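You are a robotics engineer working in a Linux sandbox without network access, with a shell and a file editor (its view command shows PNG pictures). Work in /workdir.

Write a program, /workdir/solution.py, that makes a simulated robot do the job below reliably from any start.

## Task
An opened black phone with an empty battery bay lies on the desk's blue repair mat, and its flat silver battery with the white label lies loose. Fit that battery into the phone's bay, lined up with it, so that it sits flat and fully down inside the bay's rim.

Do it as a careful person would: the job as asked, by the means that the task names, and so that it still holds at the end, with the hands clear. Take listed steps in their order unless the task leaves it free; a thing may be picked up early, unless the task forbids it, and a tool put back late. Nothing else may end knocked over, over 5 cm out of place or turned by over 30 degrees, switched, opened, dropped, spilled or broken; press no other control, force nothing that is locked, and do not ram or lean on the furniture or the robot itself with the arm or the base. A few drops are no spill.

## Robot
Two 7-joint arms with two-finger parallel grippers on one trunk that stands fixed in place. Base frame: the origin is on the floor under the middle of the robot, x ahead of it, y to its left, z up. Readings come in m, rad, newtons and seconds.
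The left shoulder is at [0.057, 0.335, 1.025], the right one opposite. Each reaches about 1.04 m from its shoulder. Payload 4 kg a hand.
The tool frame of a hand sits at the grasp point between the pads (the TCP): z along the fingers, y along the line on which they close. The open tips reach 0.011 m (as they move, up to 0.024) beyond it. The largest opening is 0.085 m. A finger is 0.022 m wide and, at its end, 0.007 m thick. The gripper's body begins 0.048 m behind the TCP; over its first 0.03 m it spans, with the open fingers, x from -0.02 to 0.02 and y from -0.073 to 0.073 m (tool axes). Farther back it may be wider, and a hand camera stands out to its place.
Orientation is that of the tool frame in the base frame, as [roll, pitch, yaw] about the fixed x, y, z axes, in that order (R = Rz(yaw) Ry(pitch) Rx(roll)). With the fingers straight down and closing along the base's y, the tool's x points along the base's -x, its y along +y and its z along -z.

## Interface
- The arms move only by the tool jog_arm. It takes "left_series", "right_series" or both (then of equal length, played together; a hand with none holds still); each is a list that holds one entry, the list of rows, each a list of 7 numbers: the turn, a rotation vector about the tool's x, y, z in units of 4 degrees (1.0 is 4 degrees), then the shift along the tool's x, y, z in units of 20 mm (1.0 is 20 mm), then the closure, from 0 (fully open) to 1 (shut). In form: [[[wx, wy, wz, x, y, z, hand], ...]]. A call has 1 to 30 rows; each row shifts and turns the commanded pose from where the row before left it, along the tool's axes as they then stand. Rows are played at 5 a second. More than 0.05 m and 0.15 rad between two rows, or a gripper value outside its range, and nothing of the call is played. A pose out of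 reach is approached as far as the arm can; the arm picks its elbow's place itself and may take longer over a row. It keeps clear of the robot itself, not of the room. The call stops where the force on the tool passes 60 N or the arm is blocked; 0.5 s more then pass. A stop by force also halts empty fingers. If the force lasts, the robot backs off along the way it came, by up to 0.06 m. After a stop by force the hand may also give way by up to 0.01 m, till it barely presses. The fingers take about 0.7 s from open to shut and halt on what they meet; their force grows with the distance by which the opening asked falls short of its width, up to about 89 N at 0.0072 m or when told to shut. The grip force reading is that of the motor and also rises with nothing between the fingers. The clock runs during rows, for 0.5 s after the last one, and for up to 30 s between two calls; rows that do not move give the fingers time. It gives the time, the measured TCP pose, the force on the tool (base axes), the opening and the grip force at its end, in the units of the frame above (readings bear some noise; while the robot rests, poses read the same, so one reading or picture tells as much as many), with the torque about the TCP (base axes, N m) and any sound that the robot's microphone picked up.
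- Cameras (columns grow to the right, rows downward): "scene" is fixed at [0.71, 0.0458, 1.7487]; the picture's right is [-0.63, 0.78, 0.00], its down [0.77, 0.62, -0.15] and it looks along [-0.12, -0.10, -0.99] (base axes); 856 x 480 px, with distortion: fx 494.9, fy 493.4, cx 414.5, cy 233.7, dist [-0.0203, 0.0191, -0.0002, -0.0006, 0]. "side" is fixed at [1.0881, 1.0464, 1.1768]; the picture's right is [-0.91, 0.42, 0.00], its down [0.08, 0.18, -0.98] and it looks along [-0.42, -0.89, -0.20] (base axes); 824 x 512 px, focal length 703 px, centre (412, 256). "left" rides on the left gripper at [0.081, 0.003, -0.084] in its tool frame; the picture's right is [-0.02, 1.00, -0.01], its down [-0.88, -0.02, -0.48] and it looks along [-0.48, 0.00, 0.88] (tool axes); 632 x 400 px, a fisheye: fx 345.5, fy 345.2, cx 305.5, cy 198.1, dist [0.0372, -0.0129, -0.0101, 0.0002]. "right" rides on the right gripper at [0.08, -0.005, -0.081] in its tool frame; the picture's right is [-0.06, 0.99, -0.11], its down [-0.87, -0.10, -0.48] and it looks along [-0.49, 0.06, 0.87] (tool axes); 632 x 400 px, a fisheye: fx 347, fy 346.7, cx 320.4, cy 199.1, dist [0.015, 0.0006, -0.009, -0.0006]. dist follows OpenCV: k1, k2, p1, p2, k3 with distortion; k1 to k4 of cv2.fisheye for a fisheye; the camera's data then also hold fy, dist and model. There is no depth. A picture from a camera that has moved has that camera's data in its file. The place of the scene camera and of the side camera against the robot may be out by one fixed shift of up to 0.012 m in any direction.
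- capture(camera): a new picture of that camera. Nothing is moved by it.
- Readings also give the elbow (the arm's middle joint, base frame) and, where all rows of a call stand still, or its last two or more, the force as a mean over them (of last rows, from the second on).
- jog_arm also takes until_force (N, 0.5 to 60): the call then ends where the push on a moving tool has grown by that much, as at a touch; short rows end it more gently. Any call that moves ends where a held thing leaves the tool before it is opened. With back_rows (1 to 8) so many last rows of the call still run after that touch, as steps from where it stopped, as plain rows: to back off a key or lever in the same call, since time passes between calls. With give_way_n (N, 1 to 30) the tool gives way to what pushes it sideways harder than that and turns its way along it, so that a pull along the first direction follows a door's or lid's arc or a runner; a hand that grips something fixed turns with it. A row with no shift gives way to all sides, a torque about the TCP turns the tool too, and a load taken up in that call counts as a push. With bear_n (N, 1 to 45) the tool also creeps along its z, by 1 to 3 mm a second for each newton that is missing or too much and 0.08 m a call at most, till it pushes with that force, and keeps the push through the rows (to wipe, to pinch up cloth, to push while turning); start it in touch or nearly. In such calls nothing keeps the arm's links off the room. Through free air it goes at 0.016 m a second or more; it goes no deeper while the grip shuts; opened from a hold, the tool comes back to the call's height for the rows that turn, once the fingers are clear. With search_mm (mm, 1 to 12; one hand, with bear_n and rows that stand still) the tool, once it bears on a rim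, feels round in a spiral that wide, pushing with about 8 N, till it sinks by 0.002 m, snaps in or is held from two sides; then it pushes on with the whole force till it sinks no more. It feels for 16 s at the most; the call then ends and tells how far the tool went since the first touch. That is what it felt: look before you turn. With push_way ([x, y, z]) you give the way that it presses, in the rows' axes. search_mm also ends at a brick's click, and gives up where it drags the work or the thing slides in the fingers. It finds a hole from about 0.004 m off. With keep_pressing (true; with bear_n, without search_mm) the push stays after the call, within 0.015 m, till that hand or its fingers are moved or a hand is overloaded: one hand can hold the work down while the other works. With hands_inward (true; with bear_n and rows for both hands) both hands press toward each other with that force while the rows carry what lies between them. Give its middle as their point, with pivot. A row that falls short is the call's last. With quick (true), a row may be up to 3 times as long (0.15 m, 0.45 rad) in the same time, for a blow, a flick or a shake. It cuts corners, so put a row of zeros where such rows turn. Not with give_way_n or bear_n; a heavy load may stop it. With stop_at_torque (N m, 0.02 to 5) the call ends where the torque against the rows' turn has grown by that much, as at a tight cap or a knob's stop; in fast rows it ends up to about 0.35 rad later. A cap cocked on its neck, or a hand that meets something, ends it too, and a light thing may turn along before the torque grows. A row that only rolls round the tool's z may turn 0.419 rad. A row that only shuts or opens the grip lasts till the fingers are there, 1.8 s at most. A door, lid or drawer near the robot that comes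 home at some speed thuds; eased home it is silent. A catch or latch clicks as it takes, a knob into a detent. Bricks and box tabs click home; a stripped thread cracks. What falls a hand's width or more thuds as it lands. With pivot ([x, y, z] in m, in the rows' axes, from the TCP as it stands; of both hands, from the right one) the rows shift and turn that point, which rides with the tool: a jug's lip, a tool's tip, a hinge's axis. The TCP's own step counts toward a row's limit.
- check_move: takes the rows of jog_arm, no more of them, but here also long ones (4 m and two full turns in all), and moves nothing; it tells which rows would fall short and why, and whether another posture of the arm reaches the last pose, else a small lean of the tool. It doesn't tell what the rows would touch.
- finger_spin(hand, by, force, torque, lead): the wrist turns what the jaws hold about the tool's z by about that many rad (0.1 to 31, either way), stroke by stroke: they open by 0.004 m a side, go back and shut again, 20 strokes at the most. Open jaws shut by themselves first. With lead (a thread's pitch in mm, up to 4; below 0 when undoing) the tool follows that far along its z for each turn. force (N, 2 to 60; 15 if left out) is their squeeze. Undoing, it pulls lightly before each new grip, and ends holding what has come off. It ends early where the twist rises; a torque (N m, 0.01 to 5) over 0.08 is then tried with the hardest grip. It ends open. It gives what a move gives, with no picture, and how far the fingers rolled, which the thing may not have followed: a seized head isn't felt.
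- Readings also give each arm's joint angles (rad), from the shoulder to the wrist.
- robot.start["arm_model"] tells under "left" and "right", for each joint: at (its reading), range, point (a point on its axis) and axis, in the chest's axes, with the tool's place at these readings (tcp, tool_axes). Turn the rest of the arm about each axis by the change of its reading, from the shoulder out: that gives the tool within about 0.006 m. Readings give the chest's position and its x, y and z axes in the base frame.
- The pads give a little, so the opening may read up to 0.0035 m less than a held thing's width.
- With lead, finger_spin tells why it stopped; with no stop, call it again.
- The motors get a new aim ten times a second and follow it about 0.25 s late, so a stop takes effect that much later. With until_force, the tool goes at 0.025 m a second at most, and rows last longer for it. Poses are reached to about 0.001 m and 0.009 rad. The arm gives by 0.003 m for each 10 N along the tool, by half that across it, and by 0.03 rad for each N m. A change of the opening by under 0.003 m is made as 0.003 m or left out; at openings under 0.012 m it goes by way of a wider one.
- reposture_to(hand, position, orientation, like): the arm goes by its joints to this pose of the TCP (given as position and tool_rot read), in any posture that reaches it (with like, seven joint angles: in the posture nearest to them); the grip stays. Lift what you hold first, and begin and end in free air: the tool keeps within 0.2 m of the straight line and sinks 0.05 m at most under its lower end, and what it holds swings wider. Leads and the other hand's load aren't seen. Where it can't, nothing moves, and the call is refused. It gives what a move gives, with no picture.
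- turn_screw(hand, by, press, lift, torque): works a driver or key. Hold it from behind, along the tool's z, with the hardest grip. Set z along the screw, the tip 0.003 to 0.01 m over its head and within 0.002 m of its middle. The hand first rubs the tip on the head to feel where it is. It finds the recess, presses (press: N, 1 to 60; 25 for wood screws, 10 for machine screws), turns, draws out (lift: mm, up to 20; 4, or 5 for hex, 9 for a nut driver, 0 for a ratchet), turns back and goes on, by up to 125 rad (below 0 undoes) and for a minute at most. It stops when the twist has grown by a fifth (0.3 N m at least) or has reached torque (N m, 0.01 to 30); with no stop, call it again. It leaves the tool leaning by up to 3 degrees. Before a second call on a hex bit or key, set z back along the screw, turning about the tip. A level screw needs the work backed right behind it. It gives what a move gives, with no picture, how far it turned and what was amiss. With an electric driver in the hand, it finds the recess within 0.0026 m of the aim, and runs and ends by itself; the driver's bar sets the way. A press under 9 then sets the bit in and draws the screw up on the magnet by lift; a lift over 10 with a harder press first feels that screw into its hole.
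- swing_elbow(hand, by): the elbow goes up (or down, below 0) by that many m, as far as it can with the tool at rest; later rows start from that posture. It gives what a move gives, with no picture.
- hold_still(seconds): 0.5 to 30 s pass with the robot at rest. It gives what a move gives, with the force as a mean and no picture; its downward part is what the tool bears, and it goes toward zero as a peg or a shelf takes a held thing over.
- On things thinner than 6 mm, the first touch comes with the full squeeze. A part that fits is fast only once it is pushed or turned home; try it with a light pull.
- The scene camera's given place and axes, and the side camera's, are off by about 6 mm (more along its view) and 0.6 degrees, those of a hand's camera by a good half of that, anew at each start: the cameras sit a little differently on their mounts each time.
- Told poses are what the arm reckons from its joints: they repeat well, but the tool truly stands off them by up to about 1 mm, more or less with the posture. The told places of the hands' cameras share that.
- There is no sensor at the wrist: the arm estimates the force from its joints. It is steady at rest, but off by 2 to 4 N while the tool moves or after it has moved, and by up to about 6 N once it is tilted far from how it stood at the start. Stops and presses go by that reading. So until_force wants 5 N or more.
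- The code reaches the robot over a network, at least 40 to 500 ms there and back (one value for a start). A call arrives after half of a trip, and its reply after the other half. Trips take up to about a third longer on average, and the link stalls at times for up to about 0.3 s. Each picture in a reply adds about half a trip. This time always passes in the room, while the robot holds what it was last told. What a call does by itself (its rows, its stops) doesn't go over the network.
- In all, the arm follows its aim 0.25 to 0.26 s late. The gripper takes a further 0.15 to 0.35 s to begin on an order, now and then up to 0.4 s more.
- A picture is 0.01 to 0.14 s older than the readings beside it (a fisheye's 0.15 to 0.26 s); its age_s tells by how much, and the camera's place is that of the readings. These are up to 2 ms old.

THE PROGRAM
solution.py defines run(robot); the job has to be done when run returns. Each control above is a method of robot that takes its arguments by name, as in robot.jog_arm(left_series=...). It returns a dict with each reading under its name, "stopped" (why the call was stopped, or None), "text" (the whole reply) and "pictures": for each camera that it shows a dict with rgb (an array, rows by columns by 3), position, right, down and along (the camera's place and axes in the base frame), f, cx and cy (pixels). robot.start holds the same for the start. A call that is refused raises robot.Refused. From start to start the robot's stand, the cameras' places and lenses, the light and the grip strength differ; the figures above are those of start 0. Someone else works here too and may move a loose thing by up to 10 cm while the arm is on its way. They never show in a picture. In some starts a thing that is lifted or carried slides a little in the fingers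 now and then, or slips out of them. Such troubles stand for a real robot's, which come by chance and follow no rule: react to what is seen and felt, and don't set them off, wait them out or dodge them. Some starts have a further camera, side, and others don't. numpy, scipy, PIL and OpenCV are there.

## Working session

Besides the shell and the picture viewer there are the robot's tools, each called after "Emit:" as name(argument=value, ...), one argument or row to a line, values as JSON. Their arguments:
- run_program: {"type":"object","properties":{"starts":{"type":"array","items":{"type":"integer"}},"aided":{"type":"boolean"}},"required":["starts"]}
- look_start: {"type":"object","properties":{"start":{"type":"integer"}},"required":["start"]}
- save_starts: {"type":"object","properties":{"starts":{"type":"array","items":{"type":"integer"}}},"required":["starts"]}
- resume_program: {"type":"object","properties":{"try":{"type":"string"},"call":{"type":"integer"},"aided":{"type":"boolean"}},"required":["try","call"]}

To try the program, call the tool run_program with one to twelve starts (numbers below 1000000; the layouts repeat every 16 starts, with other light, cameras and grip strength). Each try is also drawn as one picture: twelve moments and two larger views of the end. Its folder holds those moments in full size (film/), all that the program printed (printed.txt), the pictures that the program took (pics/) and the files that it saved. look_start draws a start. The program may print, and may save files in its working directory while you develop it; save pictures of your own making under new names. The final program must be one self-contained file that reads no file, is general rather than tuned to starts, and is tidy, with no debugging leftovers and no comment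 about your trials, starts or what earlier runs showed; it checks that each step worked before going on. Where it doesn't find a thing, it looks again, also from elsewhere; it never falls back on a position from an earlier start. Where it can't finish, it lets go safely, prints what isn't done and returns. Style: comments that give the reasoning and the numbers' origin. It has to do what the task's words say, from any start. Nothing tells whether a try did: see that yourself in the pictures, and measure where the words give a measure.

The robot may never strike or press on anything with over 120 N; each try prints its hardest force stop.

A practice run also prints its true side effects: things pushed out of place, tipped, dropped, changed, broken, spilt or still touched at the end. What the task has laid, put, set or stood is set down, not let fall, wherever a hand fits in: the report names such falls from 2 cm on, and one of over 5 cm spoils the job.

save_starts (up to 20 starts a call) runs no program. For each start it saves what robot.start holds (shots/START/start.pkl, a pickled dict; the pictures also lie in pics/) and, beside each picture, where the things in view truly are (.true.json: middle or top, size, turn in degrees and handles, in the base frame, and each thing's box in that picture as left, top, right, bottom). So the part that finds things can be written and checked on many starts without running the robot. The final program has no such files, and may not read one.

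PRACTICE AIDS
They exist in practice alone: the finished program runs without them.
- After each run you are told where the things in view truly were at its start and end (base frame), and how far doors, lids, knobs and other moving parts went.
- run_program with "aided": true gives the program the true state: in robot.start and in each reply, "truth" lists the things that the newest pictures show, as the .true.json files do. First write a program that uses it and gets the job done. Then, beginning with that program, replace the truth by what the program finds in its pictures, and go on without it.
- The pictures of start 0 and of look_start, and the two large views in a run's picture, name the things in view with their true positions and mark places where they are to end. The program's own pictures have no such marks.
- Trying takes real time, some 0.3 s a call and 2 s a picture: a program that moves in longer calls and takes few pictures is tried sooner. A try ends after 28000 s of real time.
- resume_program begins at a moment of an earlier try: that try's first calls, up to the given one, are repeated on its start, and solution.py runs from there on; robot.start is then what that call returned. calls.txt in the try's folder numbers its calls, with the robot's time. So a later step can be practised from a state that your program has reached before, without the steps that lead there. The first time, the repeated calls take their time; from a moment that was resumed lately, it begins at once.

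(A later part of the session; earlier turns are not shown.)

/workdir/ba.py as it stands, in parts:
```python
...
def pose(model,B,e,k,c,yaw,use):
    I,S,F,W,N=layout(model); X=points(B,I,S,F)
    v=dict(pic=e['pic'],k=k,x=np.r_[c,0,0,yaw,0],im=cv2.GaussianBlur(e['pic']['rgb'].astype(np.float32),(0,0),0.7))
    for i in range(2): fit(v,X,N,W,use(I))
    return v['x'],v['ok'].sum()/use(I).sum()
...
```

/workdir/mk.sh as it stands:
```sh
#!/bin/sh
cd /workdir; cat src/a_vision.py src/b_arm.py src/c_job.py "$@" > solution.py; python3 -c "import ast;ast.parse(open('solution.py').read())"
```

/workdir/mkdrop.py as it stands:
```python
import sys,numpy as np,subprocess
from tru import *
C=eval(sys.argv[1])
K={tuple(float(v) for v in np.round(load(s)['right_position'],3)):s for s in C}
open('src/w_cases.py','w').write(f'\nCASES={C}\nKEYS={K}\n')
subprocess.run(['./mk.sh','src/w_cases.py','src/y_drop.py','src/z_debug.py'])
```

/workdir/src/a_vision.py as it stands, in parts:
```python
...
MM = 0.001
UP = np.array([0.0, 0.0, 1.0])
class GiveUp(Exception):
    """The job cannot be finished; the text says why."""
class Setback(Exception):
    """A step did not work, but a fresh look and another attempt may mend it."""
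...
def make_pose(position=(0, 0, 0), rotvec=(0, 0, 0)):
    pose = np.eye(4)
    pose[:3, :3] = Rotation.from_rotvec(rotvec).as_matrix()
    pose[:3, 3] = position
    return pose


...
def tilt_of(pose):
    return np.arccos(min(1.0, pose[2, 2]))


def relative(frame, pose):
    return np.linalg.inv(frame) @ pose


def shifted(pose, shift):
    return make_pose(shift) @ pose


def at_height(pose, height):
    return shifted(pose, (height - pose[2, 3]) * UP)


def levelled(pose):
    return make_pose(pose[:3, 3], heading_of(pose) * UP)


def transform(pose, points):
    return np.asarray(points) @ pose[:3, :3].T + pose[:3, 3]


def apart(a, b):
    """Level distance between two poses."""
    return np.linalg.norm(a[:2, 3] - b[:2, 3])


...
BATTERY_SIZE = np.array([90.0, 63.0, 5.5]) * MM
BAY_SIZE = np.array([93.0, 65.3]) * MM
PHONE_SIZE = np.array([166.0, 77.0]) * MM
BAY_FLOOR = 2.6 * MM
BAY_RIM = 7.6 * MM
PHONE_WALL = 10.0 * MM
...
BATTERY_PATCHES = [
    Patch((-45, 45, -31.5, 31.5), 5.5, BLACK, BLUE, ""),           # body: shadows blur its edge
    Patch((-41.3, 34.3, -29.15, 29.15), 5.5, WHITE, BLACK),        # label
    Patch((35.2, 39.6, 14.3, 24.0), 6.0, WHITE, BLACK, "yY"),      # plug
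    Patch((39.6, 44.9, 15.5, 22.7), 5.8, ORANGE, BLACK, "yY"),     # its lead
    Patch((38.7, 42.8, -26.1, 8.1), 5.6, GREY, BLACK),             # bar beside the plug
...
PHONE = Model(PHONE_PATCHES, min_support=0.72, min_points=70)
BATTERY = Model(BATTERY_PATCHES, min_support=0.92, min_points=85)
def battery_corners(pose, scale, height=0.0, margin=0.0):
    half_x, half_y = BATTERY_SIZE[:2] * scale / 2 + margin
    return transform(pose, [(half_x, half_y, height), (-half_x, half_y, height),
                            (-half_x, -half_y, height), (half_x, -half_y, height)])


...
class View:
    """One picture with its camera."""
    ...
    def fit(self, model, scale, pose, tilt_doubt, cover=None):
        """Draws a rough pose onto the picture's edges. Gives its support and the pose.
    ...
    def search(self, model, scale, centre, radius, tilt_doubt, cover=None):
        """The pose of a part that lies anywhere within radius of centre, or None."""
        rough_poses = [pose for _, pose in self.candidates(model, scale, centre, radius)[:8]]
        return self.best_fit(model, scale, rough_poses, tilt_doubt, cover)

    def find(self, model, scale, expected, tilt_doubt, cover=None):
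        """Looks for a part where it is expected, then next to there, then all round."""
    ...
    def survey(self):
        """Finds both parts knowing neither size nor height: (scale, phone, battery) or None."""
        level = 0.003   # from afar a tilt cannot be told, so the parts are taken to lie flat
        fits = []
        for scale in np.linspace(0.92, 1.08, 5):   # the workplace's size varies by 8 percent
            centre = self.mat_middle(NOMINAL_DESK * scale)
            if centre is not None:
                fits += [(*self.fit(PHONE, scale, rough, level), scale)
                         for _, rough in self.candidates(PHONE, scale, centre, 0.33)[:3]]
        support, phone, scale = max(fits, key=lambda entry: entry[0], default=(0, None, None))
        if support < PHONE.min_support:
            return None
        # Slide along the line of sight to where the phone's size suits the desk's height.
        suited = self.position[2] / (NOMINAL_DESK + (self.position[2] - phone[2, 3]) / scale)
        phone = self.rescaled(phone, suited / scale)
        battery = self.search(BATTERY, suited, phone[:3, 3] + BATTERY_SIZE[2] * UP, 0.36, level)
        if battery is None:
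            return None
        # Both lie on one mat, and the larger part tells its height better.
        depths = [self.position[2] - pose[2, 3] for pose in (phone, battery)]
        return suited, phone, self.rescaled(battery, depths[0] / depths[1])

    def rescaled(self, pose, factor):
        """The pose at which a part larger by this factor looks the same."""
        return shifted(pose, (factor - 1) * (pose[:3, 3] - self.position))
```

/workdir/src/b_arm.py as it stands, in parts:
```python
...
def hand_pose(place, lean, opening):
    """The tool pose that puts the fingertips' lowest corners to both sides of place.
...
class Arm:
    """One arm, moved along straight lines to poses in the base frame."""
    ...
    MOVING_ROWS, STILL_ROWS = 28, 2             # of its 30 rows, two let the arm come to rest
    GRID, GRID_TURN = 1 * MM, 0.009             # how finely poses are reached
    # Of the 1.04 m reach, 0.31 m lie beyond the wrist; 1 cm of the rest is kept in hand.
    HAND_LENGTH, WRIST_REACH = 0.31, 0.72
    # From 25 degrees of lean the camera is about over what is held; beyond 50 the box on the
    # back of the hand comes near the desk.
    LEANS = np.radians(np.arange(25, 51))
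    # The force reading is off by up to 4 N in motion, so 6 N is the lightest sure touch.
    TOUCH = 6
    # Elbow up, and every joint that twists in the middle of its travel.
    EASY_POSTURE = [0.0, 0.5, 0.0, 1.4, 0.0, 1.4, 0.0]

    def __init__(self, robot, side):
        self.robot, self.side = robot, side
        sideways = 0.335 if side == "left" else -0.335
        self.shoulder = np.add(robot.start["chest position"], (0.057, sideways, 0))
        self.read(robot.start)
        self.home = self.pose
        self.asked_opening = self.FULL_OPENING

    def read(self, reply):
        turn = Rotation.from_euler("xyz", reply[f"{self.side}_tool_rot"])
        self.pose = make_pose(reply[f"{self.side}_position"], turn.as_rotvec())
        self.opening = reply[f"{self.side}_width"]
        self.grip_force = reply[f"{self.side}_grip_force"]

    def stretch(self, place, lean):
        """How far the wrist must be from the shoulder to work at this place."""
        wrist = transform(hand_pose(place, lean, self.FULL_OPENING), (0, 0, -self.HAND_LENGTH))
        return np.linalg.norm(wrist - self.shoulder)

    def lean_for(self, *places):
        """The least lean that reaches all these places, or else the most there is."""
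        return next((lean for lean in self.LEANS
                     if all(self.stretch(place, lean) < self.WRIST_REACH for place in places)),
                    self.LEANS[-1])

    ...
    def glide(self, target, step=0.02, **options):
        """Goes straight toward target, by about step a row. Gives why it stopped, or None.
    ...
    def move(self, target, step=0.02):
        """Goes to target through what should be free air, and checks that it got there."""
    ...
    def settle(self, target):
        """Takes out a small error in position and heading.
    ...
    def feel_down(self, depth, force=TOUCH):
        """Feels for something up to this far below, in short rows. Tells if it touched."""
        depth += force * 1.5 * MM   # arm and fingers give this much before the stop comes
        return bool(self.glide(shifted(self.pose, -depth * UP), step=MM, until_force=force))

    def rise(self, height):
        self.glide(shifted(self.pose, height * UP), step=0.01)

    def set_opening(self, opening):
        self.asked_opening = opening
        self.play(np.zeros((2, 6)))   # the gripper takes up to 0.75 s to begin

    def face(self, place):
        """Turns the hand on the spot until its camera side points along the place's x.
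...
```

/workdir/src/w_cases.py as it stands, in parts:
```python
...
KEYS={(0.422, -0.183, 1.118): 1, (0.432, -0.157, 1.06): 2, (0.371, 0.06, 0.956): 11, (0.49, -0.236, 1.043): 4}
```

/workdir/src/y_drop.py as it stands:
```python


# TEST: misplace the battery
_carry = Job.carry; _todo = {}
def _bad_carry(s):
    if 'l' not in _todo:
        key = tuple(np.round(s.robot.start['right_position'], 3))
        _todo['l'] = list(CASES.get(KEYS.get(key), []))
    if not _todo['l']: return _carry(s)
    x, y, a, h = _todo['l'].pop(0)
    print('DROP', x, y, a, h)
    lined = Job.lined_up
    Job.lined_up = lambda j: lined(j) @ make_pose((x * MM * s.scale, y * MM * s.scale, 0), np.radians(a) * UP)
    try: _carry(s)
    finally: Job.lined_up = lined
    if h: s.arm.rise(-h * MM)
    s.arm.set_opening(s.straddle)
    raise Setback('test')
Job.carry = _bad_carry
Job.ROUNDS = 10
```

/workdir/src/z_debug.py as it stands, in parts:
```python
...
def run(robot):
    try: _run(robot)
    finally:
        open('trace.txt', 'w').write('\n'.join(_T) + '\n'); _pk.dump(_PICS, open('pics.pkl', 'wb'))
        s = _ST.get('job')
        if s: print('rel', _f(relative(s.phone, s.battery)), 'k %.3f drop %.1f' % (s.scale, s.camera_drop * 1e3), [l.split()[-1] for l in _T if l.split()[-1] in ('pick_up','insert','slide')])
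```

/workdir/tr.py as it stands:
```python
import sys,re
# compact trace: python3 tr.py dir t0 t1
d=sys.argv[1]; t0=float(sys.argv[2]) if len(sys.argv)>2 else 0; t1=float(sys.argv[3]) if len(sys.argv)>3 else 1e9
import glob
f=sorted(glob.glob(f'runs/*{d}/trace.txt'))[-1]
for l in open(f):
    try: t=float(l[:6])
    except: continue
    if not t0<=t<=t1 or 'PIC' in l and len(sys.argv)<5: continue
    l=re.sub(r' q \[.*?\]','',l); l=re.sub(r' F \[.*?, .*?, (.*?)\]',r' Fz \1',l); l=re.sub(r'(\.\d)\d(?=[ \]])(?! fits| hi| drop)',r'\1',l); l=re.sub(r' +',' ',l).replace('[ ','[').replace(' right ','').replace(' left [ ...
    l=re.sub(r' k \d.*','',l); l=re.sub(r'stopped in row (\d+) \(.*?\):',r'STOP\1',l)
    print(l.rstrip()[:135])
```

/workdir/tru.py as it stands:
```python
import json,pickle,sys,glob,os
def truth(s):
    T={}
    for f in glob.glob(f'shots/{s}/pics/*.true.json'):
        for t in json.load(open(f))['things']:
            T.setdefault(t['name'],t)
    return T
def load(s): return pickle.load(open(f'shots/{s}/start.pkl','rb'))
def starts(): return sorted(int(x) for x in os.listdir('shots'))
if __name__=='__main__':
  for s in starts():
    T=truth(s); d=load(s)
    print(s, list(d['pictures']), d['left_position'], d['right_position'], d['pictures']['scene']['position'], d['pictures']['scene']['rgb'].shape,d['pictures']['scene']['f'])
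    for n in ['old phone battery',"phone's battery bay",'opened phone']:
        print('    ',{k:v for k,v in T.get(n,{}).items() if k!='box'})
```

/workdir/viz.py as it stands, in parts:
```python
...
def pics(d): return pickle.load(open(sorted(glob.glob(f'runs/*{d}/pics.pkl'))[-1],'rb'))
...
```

```bash
cd /workdir && for s in 1 2 11 4; do echo == $s; python3 tr.py start$s 20 | grep -E "phone \[|> slide|> pick_up|None|!!" | sed -E 's/phone \[([^ ]+ [^ ]+) [^]]*\]/ph \1/; s/fits [0-9]+//' | cut -c1-110; done; python3 tr.py start1 45 85 | grep -v "phone \[" | cut -c1-110
```

```text
== 1
 21.3 > pick_up
 40.1 !! carry Setback('test')
 45.2 ph 706.3 -6.3 sup 0.96  rel [78.3 -79.1 -0.0 -0.1 -0.0 -0.3] misfit 66.12 hi 0.1
 47.8 > pick_up
 65.9 !! carry Setback('test')
 71.0 battery None sup 0.00  in hand None
 71.0 ph 706.1 -6.0 sup 0.97  rel [83.7 -19.8 5.0 -0.3 0.0 0.2] misfit 53.55 hi 5.0
 71.0 battery None sup 0.00  in hand None
 74.0 > slide
 89.9 ph 706.1 -6.4 sup 0.91  rel [5.6 1.2 5.3 0.2 -3.2 0.0] misfit 3.56 hi 7.7
 89.9 > slide
 100.8 ph 706.1 -6.7 sup 0.94  rel [1.7 0.4 2.8 -0.0 -0.2 0.0] misfit 1.11 hi 3.0
 108.3 battery None sup 0.74  in hand None
 108.3 ph 706.3 -6.7 sup 0.77  rel [1.6 0.5 2.5 -0.0 -0.4 0.0] misfit 1.04 hi 2.9
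 108.3 battery None sup 0.74  in hand None
== 2
 35.6 !! carry Setback('test')
 40.6 ph 669.3 -63.4 sup 0.96  rel [105.9 -25.7 7.1 -0.0 8.7 -2.7] misfit 66.89 hi 13.7
 43.0 > pick_up
 58.8 !! carry Setback('the arm STOP8 the held thing left the tool; the commanded pose is now the measured one
 63.6 ph 669.2 -63.6 sup 0.98  rel [63.4 -59.3 5.9 9.8 -0.0 7.2 ] misfit 52.71 hi 11.0
 65.9 > pick_up
 78.4 !! carry Setback('the arm STOP6 the held thing left the tool; the commanded pose is now the measured one
 83.0 ph 669.3 -63.1 sup 0.99  rel [59.3 -20.9 9.8 -0.7 0.1 4.1] misfit 38.61 hi 9.7
 83.0 > slide
 100.0 battery None sup 0.52  in hand None
 100.0 ph 668.3 -63.0 sup 0.80  rel [-0.0 -0.5 5.1 -0.6 -0.1 -0.2] misfit 0.60 hi 5.3
 100.0 battery None sup 0.52  in hand None
 100.0 battery None sup 0.55  in hand None
 105.8 > slide
 115.8 ph 668.4 -63.0 sup 0.99  rel [2.0 0.4 5.2 -0.1 -3.2 0.6 ] misfit 1.45 hi 7.5
 115.8 > slide
 125.1 ph 668.7 -63.0 sup 0.96  rel [1.5 0.3 2.8 -0.2 -0.1 0.5 ] misfit 1.12 hi 2.9
 132.2 battery None sup 0.74  in hand None
 132.2 ph 668.4 -63.2 sup 0.87  rel [1.8 0.2 2.6 -0.4 -0.2 0.4] misfit 1.30 hi 3.0
 132.2 battery None sup 0.74  in hand None
== 11
 34.1 !! carry Setback('test')
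 38.9 ph 544.7 462.2 sup 0.98  rel [86.8 -67.4 0.0 -0.1 0.0 0.0] misfit 63.97 hi 0.2
 41.2 > pick_up
 57.7 !! carry Setback('test')
 61.9 battery None sup 0.89  in hand None
 61.9 ph 544.5 462.2 sup 0.97  rel [27.4 -42.6 4.5 -0.1 -0.1 5.0] misfit 43.77 hi 5.2
 61.9 battery None sup 0.89  in hand None
 64.6 > slide
 76.7 battery None sup 0.70  in hand None
 76.7 ph 544.2 461.5 sup 0.83  rel [0.5 -0.4 4.5 11.4 -1.4 0.2] misfit 0.62 hi 12.3
 76.7 battery None sup 0.70  in hand None
 79.4 > slide
 88.3 ph 544.4 461.6 sup 0.98  rel [0.4 0.5 2.5 -0.1 -0.0 -0.3] misfit 0.79 hi 2.9
 96.5 ph 544.2 461.7 sup 0.97  rel [0.4 0.5 2.4 -0.1 -0.0 -0.3 ] misfit 0.69 hi 2.8
== 4
 20.4 > pick_up
 38.0 !! carry Setback('test')
 42.8 ph 711.5 -63.4 sup 0.98  rel [85.1 -40.9 6.0 11.0 -0.2 9.8] misfit 64.52 hi 12.8
 42.8 > slide
 62.2 ph 710.8 -63.7 sup 0.98  rel [4.1 -6.3 7.5 -5.3 -3.5 -9.1] misfit 11.66 hi 13.9
 62.2 > slide
 73.5 ph 710.9 -63.6 sup 0.95  rel [2.8 -2.9 7.1 -4.9 -3.2 -5.2 ] misfit 6.06 hi 12.9
 73.5 > slide
 83.7 ph 710.7 -63.5 sup 0.97  rel [1.5 1.0 2.6 -0.4 -0.0 0.0] misfit 1.15 hi 3.2
 92.7 ph 711.0 -63.6 sup 0.99  rel [1.5 1.0 2.6 0.0 0.0 0.0] misfit 1.13 hi 2.9
 45.2 #21[707.9 -4.8 871.1 179.9 -25.1 46.4] w 81.5 g 0.1 Fz 1.0
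 45.2 battery [817.6 -4.7 819.7 0.0 -0.2 45.7] sup 1.00 fits 2 in hand [46.7 79.4 78.6 179.7 -24.8 0.7]
 47.8 #23[819.3 -3.3 870.4 -179.9 -24.9 45.3] w 81.5 g 0.2 Fz 0.0
 47.8 battery [817.8 -5.1 820.9 0.2 -0.0 45.7] sup 1.00 fits 2 in hand [-22.9 0.3 43.8 -179.7 -24.8 -0.3]
 47.8 > pick_up
 50.7 #25[842.4 20.6 850.3 -179.9 -31.9 45.7] w 81.5 g 0.2 Fz 0.8
 54.8 #26[842.3 20.1 835.9 -179.9 -31.8 45.7] w 81.5 g 0.5 Fz 1.0 STOP17 the force on the tool changed by as m
 54.8 battery [818.0 -5.1 819.9 0.3 -0.6 45.7] sup 1.00 fits 2 in hand [-38.1 0.2 -4.9 -179.6 -31.1 -0. ]
 56.4 #28[841.8 18.4 840.6 -179.9 -31.9 45.7] w 81.5 g 0.1 Fz -0.8
 57.7 #29[840.9 18.5 841.7 -179.9 -31.9 45.7] w 81.5 g 0.1 Fz 0.2
 59.7 #30[840.5 18. 841.6 -179.9 -31.9 45.7] w 66.5 g 17.6 Fz 0.7
 59.7 > carry
 61.5 #31[841. 17.9 857.6 -179.9 -31.9 45.7] w 66.5 g 17.6 Fz -0.6
 61.5 battery [818.4 -6.6 835.8 0.1 -0.2 45.3] sup 1.00 fits 2 in hand [-39.7 0.9 0.8 179.7 -31.6 0.5]
 64.0 #33[800.6 65.5 858.7 179.7 -31.6 46.9] w 66.5 g 17.8 Fz 0.4
 65.9 #34[799.9 65.3 858. 179.7 -31.6 46.9] w 81.5 g 0.0 Fz 0.9
 65.9 !! carry Setback('test')
 65.9 > free_hand
 65.9 > let_go
 67.3 #35[799.9 65.4 858.1 179.7 -31.6 46.9] w 81.5 g 0.0 Fz 1.0
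 68.8 #36[799.9 65.5 873.5 179.7 -31.6 46.9] w 81.5 g 0.1 Fz 0.2
 68.8 > take_stock
 71.0 #37[707.6 -4.6 869.7 -179.7 -25.1 45.7] w 81.5 g 0.1 Fz 0.7
 71.0 battery None sup 0.00 fits 26 in hand None
 71.0 battery None sup 0.00 fits 26 in hand None
 74.0 #39[779.2 42.3 871.1 179.7 -25.2 46.5] w 81.5 g 0.2 Fz 1.3
 74.0 battery [778.5 40.4 829.8 -0.0 0.5 46.2] sup 1.00 fits 2 in hand [-19.2 0.6 36.5 -179.9 -25.7 0.2]
 74.0 > slide
 74.0 > press
 76.2 #41[779.4 40.2 868.3 -179.7 -24.9 46.2] w 33.3 g 0.0 Fz 1.5
 80.1 #42[780. 40.3 859.8 -179.7 -24.9 46.2] w 33.3 g 0.0 Fz 1.5 STOP16 the force on the tool changed by as mu
```

View /workdir/runs/017_start1/film.png

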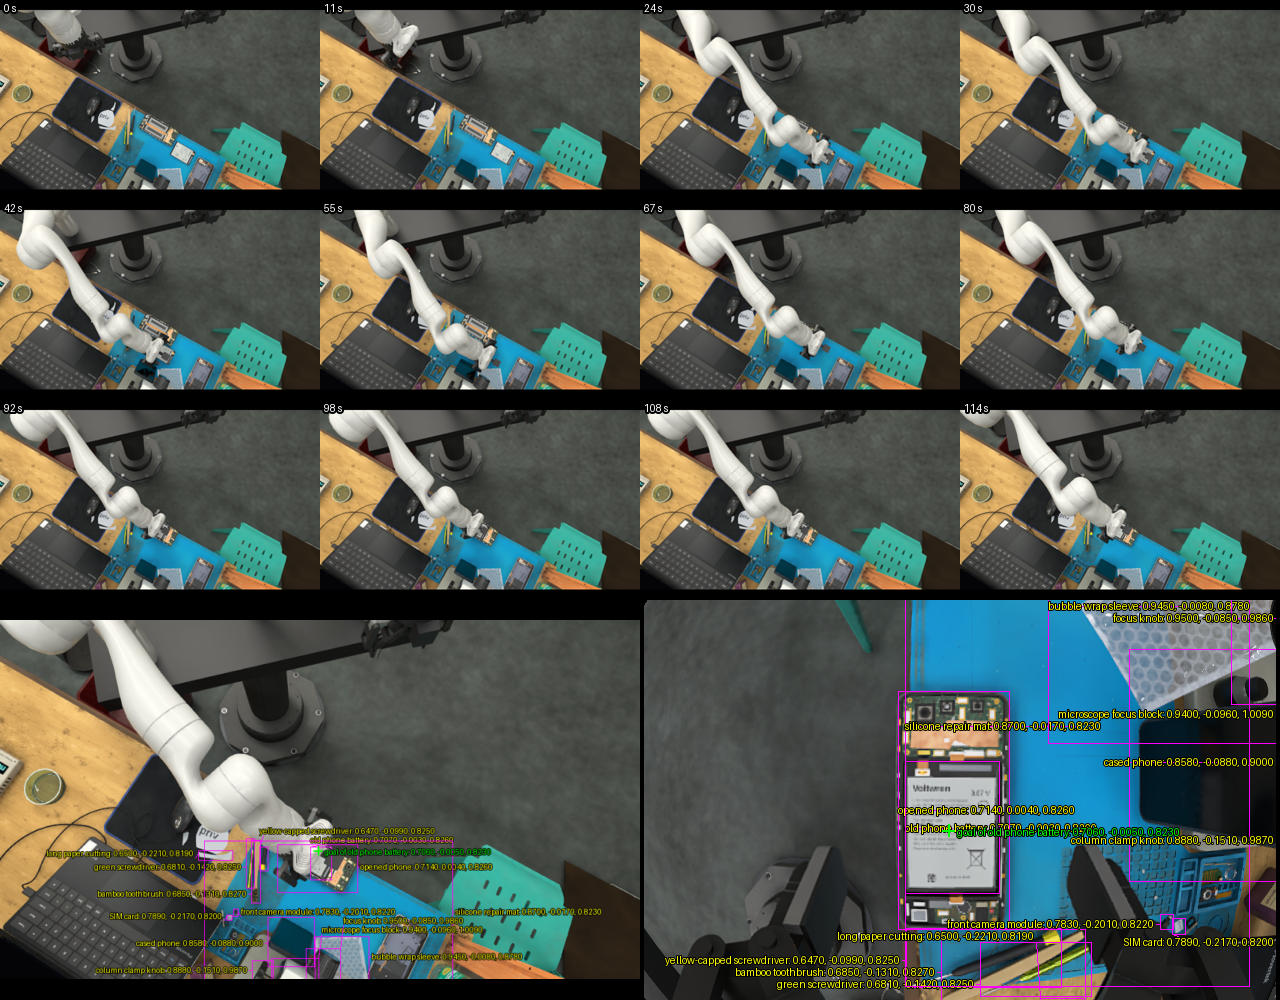

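```bash
cd /workdir && grep -B2 -A0 "battery None sup 0.[57]" runs/017_start1/trace.txt runs/017_start2/trace.txt | cut -c1-150 | head -20; python3 - <<'E'
import pickle,cv2,numpy as np,re
ims=[]
for s in (1,2):
    P=pickle.load(open(f'runs/017_start{s}/pics.pkl','rb')); L=open(f'runs/017_start{s}/trace.txt').read().split('\n')
    for i,l in enumerate(L):
        if 'PIC' in l and re.search(r'battery None sup 0\.[57]',L[i+1]): ims.append(P[int(l.split()[-1])]['rgb'])
cv2.imwrite('miss1.png',cv2.resize(np.hstack(ims[:3])[...,::-1],None,fx=.6,fy=.6,interpolation=cv2.INTER_AREA))
E
```

```text
runs/017_start1/trace.txt- 108.3 > take_stock
runs/017_start1/trace.txt- 108.3   #56 PIC 14
runs/017_start1/trace.txt: 108.3   battery None sup 0.74 fits 27 in hand None k 1.044 drop -0.8
runs/017_start1/trace.txt- 108.3   phone [706.34  -6.7  820.22   0.26   0.16  46.06] sup 0.77 fits 2 rel [ 1.62  0.58  2.58 -0.07 -0.46  0.03] misfit 
runs/017_start1/trace.txt: 108.3   battery None sup 0.74 fits 27 in hand None k 1.044 drop -0.8
--
runs/017_start2/trace.txt- 100.0 > take_stock
runs/017_start2/trace.txt- 100.0   #56 PIC 15
runs/017_start2/trace.txt: 100.0   battery None sup 0.52 fits 27 in hand None k 1.066 drop -3.8
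runs/017_start2/trace.txt- 100.0   phone [668.36 -63.03 835.89   0.12  -0.01  42.86] sup 0.80 fits 2 rel [-0.03 -0.51  5.15 -0.66 -0.1  -0.27] misfit 
runs/017_start2/trace.txt: 100.0   battery None sup 0.52 fits 27 in hand None k 1.066 drop -3.8
runs/017_start2/trace.txt- 100.0   #57 PIC 16
runs/017_start2/trace.txt: 100.0   battery None sup 0.55 fits 27 in hand None k 1.066 drop -3.8
--
runs/017_start2/trace.txt- 132.2 > take_stock
runs/017_start2/trace.txt- 132.2   #77 PIC 21
runs/017_start2/trace.txt: 132.2   battery None sup 0.74 fits 27 in hand None k 1.066 drop -3.8
runs/017_start2/trace.txt- 132.2   phone [668.43 -63.2  835.82   0.49  -0.09  42.93] sup 0.87 fits 2 rel [ 1.83  0.2   2.69 -0.45 -0.24  0.43] misfit 
runs/017_start2/trace.txt: 132.2   battery None sup 0.74 fits 27 in hand None k 1.066 drop -3.8
```

View /workdir/miss1.png

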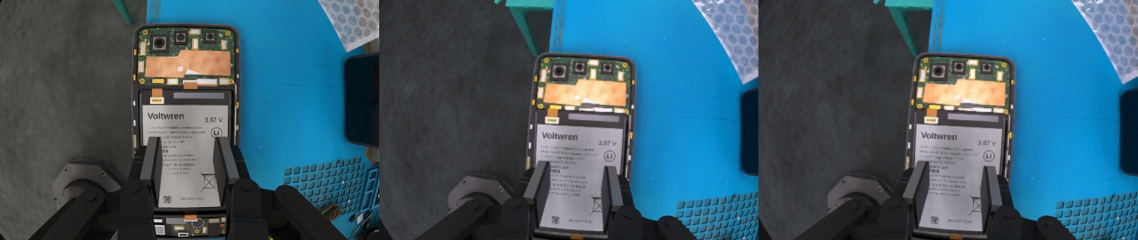

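```bash
cd /workdir && cat > src/c_job.py <<'E'


# ---------------------------------------------------------------- the job

class Job:
    """What is known of the phone and the battery, and the steps that bring them together."""

    ROUNDS = 14   # three do when all goes well; each slip or miss takes one to three more
    # Heights of the fingertips for looking. The high one takes in 0.1 m all round a part; the
    # low one still clears a battery on top of the phone if the camera is 10 mm out.
    HIGH_LOOK, LOW_LOOK = 0.12, 0.03
    # How far a part may seem tilted (rad): the phone only by the camera's own error, the
    # battery also because it may lie on something or have turned in the fingers.
    PHONE_TILT, BATTERY_TILT = 0.01, 0.1
    # Half a pixel on the label's edges makes this much tilt, so less is not acted on.
    TILT_NOISE = np.radians(2.5)

    def __init__(self, robot):
        self.robot = robot
        self.arms = [Arm(robot, "left"), Arm(robot, "right")]
        self.arm = self.scale = self.phone = self.battery = None
        self.sized = False        # whether the scale has been measured from close by
        self.camera_drop = 0.0    # how much too high the hand camera sees things
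        self.felt_mat = False     # whether that figure has been found by touch
        self.taken_at = None      # while the battery is held: the tool pose it was gripped in

    @property
    def width(self):
        return BATTERY_SIZE[1] * self.scale

    @property
    def thickness(self):
        return BATTERY_SIZE[2] * self.scale

    @property
    def wall_top(self):
        return self.phone[2, 3] + PHONE_WALL * self.scale

    @property
    def straddle(self):
        """The opening round the battery: 8 mm a side is twice the hand camera's error."""
        return min(self.width + 16 * MM, Arm.FULL_OPENING - MM)

    @property
    def holding(self):
        """The fingers squeeze something of the battery's width, give or take the pads' 3.5 mm."""
        return (self.taken_at is not None and self.arm.grip_force > Arm.IDLE_GRIP
                and abs(self.arm.opening - self.width) < 3.5 * MM)

    # ------------------------------------------------------------ looking

    def picture(self, camera):
        return View(self.robot.capture(camera=camera)["pictures"][camera])

    def view(self):
        view = self.picture(self.arm.side)
        view.position = view.position - self.camera_drop * UP
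        return view

    def survey(self):
        """Finds both parts from afar, clearing the view if need be: (scale, phone, battery)."""
        for arms_in_view in ([], self.arms):
            for arm in arms_in_view:
                arm.draw_back()
            for camera in ("scene", "left", "right"):
                found = self.picture(camera).survey()
                if found is not None:
                    return found
        raise GiveUp("no camera shows both the phone and the battery")

    def sight_battery(self, view):
        """Brings the battery's pose up to date and gives it; None if it is not seen."""
        found = view.find(BATTERY, self.scale, self.battery, self.BATTERY_TILT)
        if found is None:
            return None
        self.battery = same_way_round(found, self.phone)
        return self.battery

    def sight_phone(self, view):
        """Brings the phone's pose up to date and gives it; None if it is not seen."""
        if apart(self.battery, self.phone) < 1.3 * BATTERY_SIZE[0]:   # it hides some of the phone
            self.sight_battery(view)
        cover = battery_corners(self.battery, self.scale, self.thickness, MM)
        found = view.find(PHONE, self.scale, self.phone, self.PHONE_TILT, cover)
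        if found is not None:
            self.phone = found
        return found

    def look_from(self, place, height):
        """A picture with the empty fingers over a place, this high above the mat."""
        place = levelled(at_height(place, self.phone[2, 3] + height))
        self.arm.asked_opening = self.straddle
        self.arm.move(hand_pose(place, self.arm.lean_for(place), self.width))
        return self.view()

    def inspect(self, sight, place, name):
        """Measures a part from right above, following it if it was moved. Gives the picture."""
        for _ in range(4):
            for height in (self.LOW_LOOK, self.HIGH_LOOK, 2 * self.HIGH_LOOK):
                view = self.look_from(place, height)
                found = sight(view)
                if found is not None:
                    break
            else:
                # The far cameras tell the places, but the mat's height is known better.
                _, *poses = self.survey()
                self.phone, self.battery = [at_height(pose, self.phone[2, 3]) for pose in poses]
                self.look_from(self.phone, self.HIGH_LOOK)
                raise Setback(f"the {name} was out of the hand camera's sight")
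            # Farther to one side than this, a finger hides some of the part.
            if height == self.LOW_LOOK and apart(found, place) < 25 * MM:
                return view
            place = found
        raise Setback(f"the {name} does not stay in its place")

    def measure_scale(self):
        """Finds the parts' true size from how the phone grows as the camera comes down."""
        high = self.look_from(self.phone, self.HIGH_LOOK)
        if self.sight_phone(high) is None:
            self.scale, self.phone, self.battery = self.survey()
            raise Setback("the phone was out of the hand camera's sight")
        far = high.position[2] - self.phone[2, 3]
        low = self.inspect(self.sight_phone, self.phone, "phone")
        near = low.position[2] - self.phone[2, 3]
        factor = (high.position[2] - low.position[2]) / (far - near)
        self.scale *= factor
        self.phone = low.rescaled(self.phone, factor)
        self.battery = at_height(self.battery, self.phone[2, 3])
        self.sized = True

    def take_stock(self):
        """Measures both parts afresh; in one picture if the battery is over the bay."""
        if not self.sized:
            self.measure_scale()
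        else:
            view = self.inspect(self.sight_phone, self.phone, "phone")
            if self.on_phone() and self.sight_battery(view) is not None:
                return
        self.inspect(self.sight_battery, self.battery, "battery")

    # ------------------------------------------------------------ judging

    def corners(self):
        """The corners of the battery's underside in the phone's frame, at nominal size."""
        return battery_corners(relative(self.phone, self.battery), self.scale) / self.scale

    def misfit(self):
        """The share of the bay's clearance that the worst corner uses up; over 1 won't fit."""
        size = BATTERY_SIZE[:2]
        return np.max((2 * np.abs(self.corners()[:, :2]) - size) / (BAY_SIZE - size))

    def seated(self):
        """Every corner is in the bay (to the picture's 1 mm) and nearer its floor than its rim."""
        return self.misfit() < 2 and self.corners()[:, 2].max() < (BAY_FLOOR + BAY_RIM) / 2

    def over_phone(self, points, margin=0.0):
        """Which of these points lie within the phone's outline, seen from above."""
        spots = transform(np.linalg.inv(self.phone), points) / self.scale - PHONE.middle
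        return np.all(np.abs(spots[..., :2]) < PHONE_SIZE / 2 + margin, axis=-1)

    def on_phone(self):
        """Of the two fingertips that press the battery, at least one would bear on the phone."""
        return self.over_phone(self.battery[:3, 3], margin=(0, BATTERY_SIZE[1] / 5))

    def lined_up(self):
        """Where the battery would be if it were slid and turned, as it is, over the bay."""
        offset = relative(self.phone, self.battery)
        return self.phone @ relative(at_height(levelled(offset), 0), offset)

    def straightened(self, place):
        """The place made parallel to the phone, if it clearly is not."""
        offset = relative(self.phone, place)
        return self.phone @ levelled(offset) if tilt_of(offset) > self.TILT_NOISE else place

    def grip_spot(self):
        """The spot along the battery, nearest its middle, where the phone leaves finger room.

        It is rolled with a battery that leans sideways, so that the pads meet its sides flat.
        """
        roll = np.arcsin(self.battery[2, 1])
        rolled = make_pose(rotvec=(roll if abs(roll) > self.TILT_NOISE else 0, 0, 0))
        # Leaning fingertips sweep a wedge, whose flatter side rises by 1 in 2. Beyond the
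        # opening it takes in 7 mm of finger and 3 mm of camera error.
        wedge = [(x, y, abs(x) / 2) for x in np.linspace(-2, 2, 11) * PHONE_WALL
                 for y in np.linspace(-1, 1, 11) * (self.straddle / 2 + 10 * MM)]
        for along in sorted(np.linspace(-0.4, 0.4, 17) * BATTERY_SIZE[0] * self.scale, key=abs):
            spot = levelled(self.battery @ make_pose((along, 0, 0))) @ rolled
            points = transform(spot, wedge)
            # A graze of 2 mm is let pass: feeling down takes care of that much.
            if not np.any(self.over_phone(points) & (points[:, 2] < self.wall_top - 2 * MM)):
                return spot
        raise GiveUp("it lies too close beside the phone for a finger to get between them")

    # ------------------------------------------------------------ handling

    def pick_up(self):
        """Pinches the battery by its long sides, as deep as the ground beside it allows."""
        arm = self.arm
        spot = self.grip_spot()
        lean = arm.lean_for(spot, self.phone)
        doubt = 13 * MM   # the battery's own height, and twice the hand camera's error
        arm.move(hand_pose(shifted(spot, doubt * UP), lean, arm.opening), step=5 * MM)
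        touched = arm.feel_down(2 * doubt)

        expected = self.battery
        if self.sight_battery(self.view()) is None or apart(self.battery, expected) > 4 * MM:
            raise Setback("the battery moved as the fingers came down")
        tips = arm.pose[2, 3] - hand_pose(self.grip_spot(), lean, arm.opening)[2, 3]
        if not self.felt_mat:
            if not touched:
                raise Setback("the mat was not felt beside the battery")
            # The tips stand on what the battery lies on, so any difference is the camera's.
            self.camera_drop -= tips
            self.phone = shifted(self.phone, tips * UP)
            self.battery = shifted(self.battery, tips * UP)
            tips = 0.0
        if tips > self.thickness - 2 * MM:
            raise Setback("there is no room for the fingers beside the battery")

        # The tips come forward as they close. They are to end off the ground by a little more
        # than the half step that the arm may be out by.
        spot = shifted(self.grip_spot(), max(tips + 0.7 * MM, 0) * UP)
        arm.settle(hand_pose(spot, lean, self.width))
        arm.set_opening(self.width - 3 * MM)   # gently: the full squeeze comes at 7.2 mm
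        self.taken_at = arm.pose
        if not self.holding:
            raise Setback("the fingers did not close on the battery")
        self.felt_mat = True   # only a grip that holds shows that the tips stood on the mat

    def check_load(self):
        """Sees how the battery now sits in the fingers. Gives the picture."""
        view = self.view()
        if not self.holding or self.sight_battery(view) is None:
            raise Setback("the battery has slipped")
        return view

    def check_line(self):
        """Measures the held battery and the phone below it in one picture."""
        if self.sight_phone(self.check_load()) is None:
            raise Setback("the phone is not to be seen under the battery")

    @contextmanager
    def load_following(self):
        """Keeps the battery's pose up with the hand's, however the moves inside end.

        Gives a function that tells the tool pose for a wanted pose of the battery.
        """
        in_hand = relative(self.arm.pose, self.battery)
        try:
            yield lambda place: place @ np.linalg.inv(in_hand)
        finally:
            self.battery = self.arm.pose @ in_hand

    def carry(self):
        """Takes the battery over the bay, no higher than it takes to clear the phone's wall."""
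        height = self.wall_top + 6 * MM   # enough for an end that droops by 7 degrees
        with self.load_following() as hand_for:
            lifted = at_height(self.straightened(self.battery), height)
            self.arm.move(hand_for(lifted), step=5 * MM)
        self.check_load()
        with self.load_following() as hand_for:
            over = at_height(self.straightened(self.lined_up()), height)
            self.arm.move(hand_for(over), step=12 * MM)

    def insert(self):
        """Lowers the battery until the fingertips meet the phone's wall, and lets it in."""
        arm = self.arm
        self.check_line()
        with self.load_following() as hand_for:
            target = hand_for(self.straightened(self.lined_up()))
            arm.move(target, step=8 * MM)
            arm.settle(target)
            arm.feel_down(self.battery[2, 3] - self.phone[2, 3])
            # Fingers that shift or open while they bear on the wall would drag the phone along.
            arm.settle(shifted(arm.pose, Arm.GRID * UP))
        # A step of the arm is nearly the whole clearance, so dead centre may not be on offer.
        for allowed in np.linspace(0.5, 1, 6):
            self.check_line()
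            if self.misfit() < allowed:
                self.let_go()
                return
            with self.load_following() as hand_for:
                arm.settle(hand_for(self.lined_up()))
        raise Setback("the battery would not line up with the bay")

    def let_go(self):
        """Opens the fingers and lifts them clear of both parts."""
        if self.taken_at is not None:
            self.arm.set_opening(self.straddle)
            # It now lies somewhere between the mat and the top of the phone's wall.
            self.battery = at_height(self.battery, (self.phone[2, 3] + self.wall_top) / 2)
            self.taken_at = None
        self.arm.asked_opening = self.straddle
        self.arm.rise(PHONE_WALL + BATTERY_SIZE[2])

    def press(self, force):
        """Sets both fingertips on the middle of the battery, far enough apart to steer it."""
        arm = self.arm
        arm.asked_opening = self.width / 2
        gap = 6 * MM   # clears the high side of a battery that leans on the phone's wall
        above = shifted(levelled(self.battery), (self.thickness + gap) * UP)
        arm.move(hand_pose(above, arm.lean_for(above), arm.asked_opening), step=3 * MM)
        if not arm.feel_down(2 * gap, force):
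            raise Setback("the battery was not felt under the fingertips")

    def press_home(self):
        self.press(8)   # a thumb's push, to be sure that it is fully down
        self.let_go()

    def slide_home(self):
        """Slides a battery that lies on the phone, whose wall hinders a pinch, into the bay."""
        self.press(Arm.TOUCH)
        target = self.lined_up()
        way = target[:3, 3] - self.battery[:3, 3]
        # Under the drag, arm and fingers lag by about a millimetre, so aim that far beyond.
        target = shifted(target, MM * way / max(np.linalg.norm(way), MM))
        with self.load_following() as hand_for:
            down = (-self.arm.pose[2, :3]).tolist()
            self.arm.glide(hand_for(target), step=MM, bear_n=Arm.TOUCH, push_way=down)
        self.let_go()

    def free_hand(self):
        """What the hand still holds is set down where it was taken from."""
        arm = self.arm
        if self.holding:
            above = PHONE_WALL + BATTERY_SIZE[2]
            with self.load_following():
                arm.rise(self.taken_at[2, 3] + above - arm.pose[2, 3])
                arm.glide(shifted(self.taken_at, above * UP), step=12 * MM)
                arm.feel_down(above)
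        self.let_go()

    def work(self):
        """Looks, does the step that is due, and so on until a look shows the job done."""
        self.scale, self.phone, self.battery = self.survey()
        self.arm = min(self.arms, key=lambda arm: max(
            arm.stretch(place, Arm.LEANS[-1]) for place in (self.phone, self.battery)))
        self.arm.face(self.phone)
        pressed = False
        for _ in range(self.ROUNDS):
            try:
                self.take_stock()
                if self.seated() and pressed:
                    return
                pressed = False
                if self.seated():
                    self.press_home()
                    pressed = True
                elif self.on_phone():
                    self.slide_home()
                else:
                    self.pick_up()
                    self.carry()
                    self.insert()
            except (Setback, self.robot.Refused) as setback:
                print(f"Looking again, as {setback}.")
                self.free_hand()
        raise GiveUp(f"{self.ROUNDS} attempts did not leave it flat and fully down")

    def withdraw(self):
        """Every round ends with an empty hand, so all that is left is to lift it well clear."""
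        if self.arm is not None:
            self.arm.rise(self.HIGH_LOOK - self.LOW_LOOK)


def run(robot):
    job = Job(robot)
    try:
        job.work()
        print("The battery sits flat and fully down in the phone's bay.")
    except (GiveUp, robot.Refused) as reason:
        print(f"Not done: the battery is not fitted into the phone's bay, as {reason}.")
    job.withdraw()
E
python3 - <<'E'
p='src/b_arm.py'; s=open(p).read()
s=s.replace('''    TOUCH = 6
''','''    TOUCH = 6
    IDLE_GRIP = 3   # N; the grip's motor reads less than this at rest with nothing to squeeze
''')
s=s.replace("        self.home = self.pose\n","        self.home = self.pose[:3, 3]\n")
s=s.replace('''    def set_opening(''','''    def draw_back(self):
        """Gets out of the cameras' way: up from where the hand began and toward its shoulder."""
        aside = self.home + (self.shoulder - self.home) * (0.25, 0.25, 0) + 0.1 * UP
        self.glide(shifted(self.pose, aside - self.pose[:3, 3]))

    def set_opening(''')
open(p,'w').write(s)
p='src/a_vision.py'; s=open(p).read()
s=s.replace('''def transform(pose''','''def same_way_round(pose, other):
    """The pose, turned end for end if its x points against the other's."""
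    return pose if pose[:3, 0] @ other[:3, 0] >= 0 else pose @ make_pose(rotvec=np.pi * UP)


def transform(pose''')
s=s.replace('''        return suited, phone, self.rescaled(battery, depths[0] / depths[1])
''','''        return suited, phone, same_way_round(self.rescaled(battery, depths[0] / depths[1]), phone)
''')
open(p,'w').write(s)
p='src/z_debug.py'; s=open(p).read()
s=s.replace(" slide'"," slide_home'").replace("'slide')","'slide_home')")
open(p,'w').write(s)
E
cat >> src/y_drop.py <<'E'

# TEST: faked errors
_work = Job.work
def _fake_work(s):
    key = KEYS.get(tuple(np.round(s.robot.start['right_position'], 3)))
    if key == 3:   # both parts thought elsewhere; phone "moves" before the carry
        sv, pu = Job.survey, Job.pick_up
        def survey(j):
            Job.survey = sv; k, p, b = sv(j)
            return k, p @ make_pose((-0.07, 0.07, 0), 0.2 * UP), b @ make_pose((0.0, 0.09, 0), -0.2 * UP)
        def pick(j):
            Job.pick_up = pu; pu(j); j.phone = j.phone @ make_pose((-0.02, 0.07, 0), 0.1 * UP)
        Job.survey, Job.pick_up = survey, pick
    if key == 5:   # battery lost once; model reversed
        BATTERY.__init__([q._replace(box=(-q.box[1], -q.box[0], -q.box[3], -q.box[2]), sides=q.sides.swapcase()) for q in BATTERY_PATCHES], 0.92, 85)
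        sb = Job.sight_battery; n = [3]
        def sight(j, v):
            n[0] -= 1
            return sb(j, v) if n[0] < 0 else None
        Job.sight_battery = sight
    if key == 7:   # phone lost under the battery, then in all three looks
        sp = Job.sight_phone; n = [0]
        def sight(j, v):
            n[0] += 1
            return None if 3 <= n[0] <= 6 else sp(j, v)
        Job.sight_phone = sight
    _work(s)
Job.work = _fake_work
E
python3 mkdrop.py "{3:[], 5:[], 7:[], 6:[(72,-76,0,0)], 8:[(50,-60,0,0)]}"
```

```text
(no output)
```

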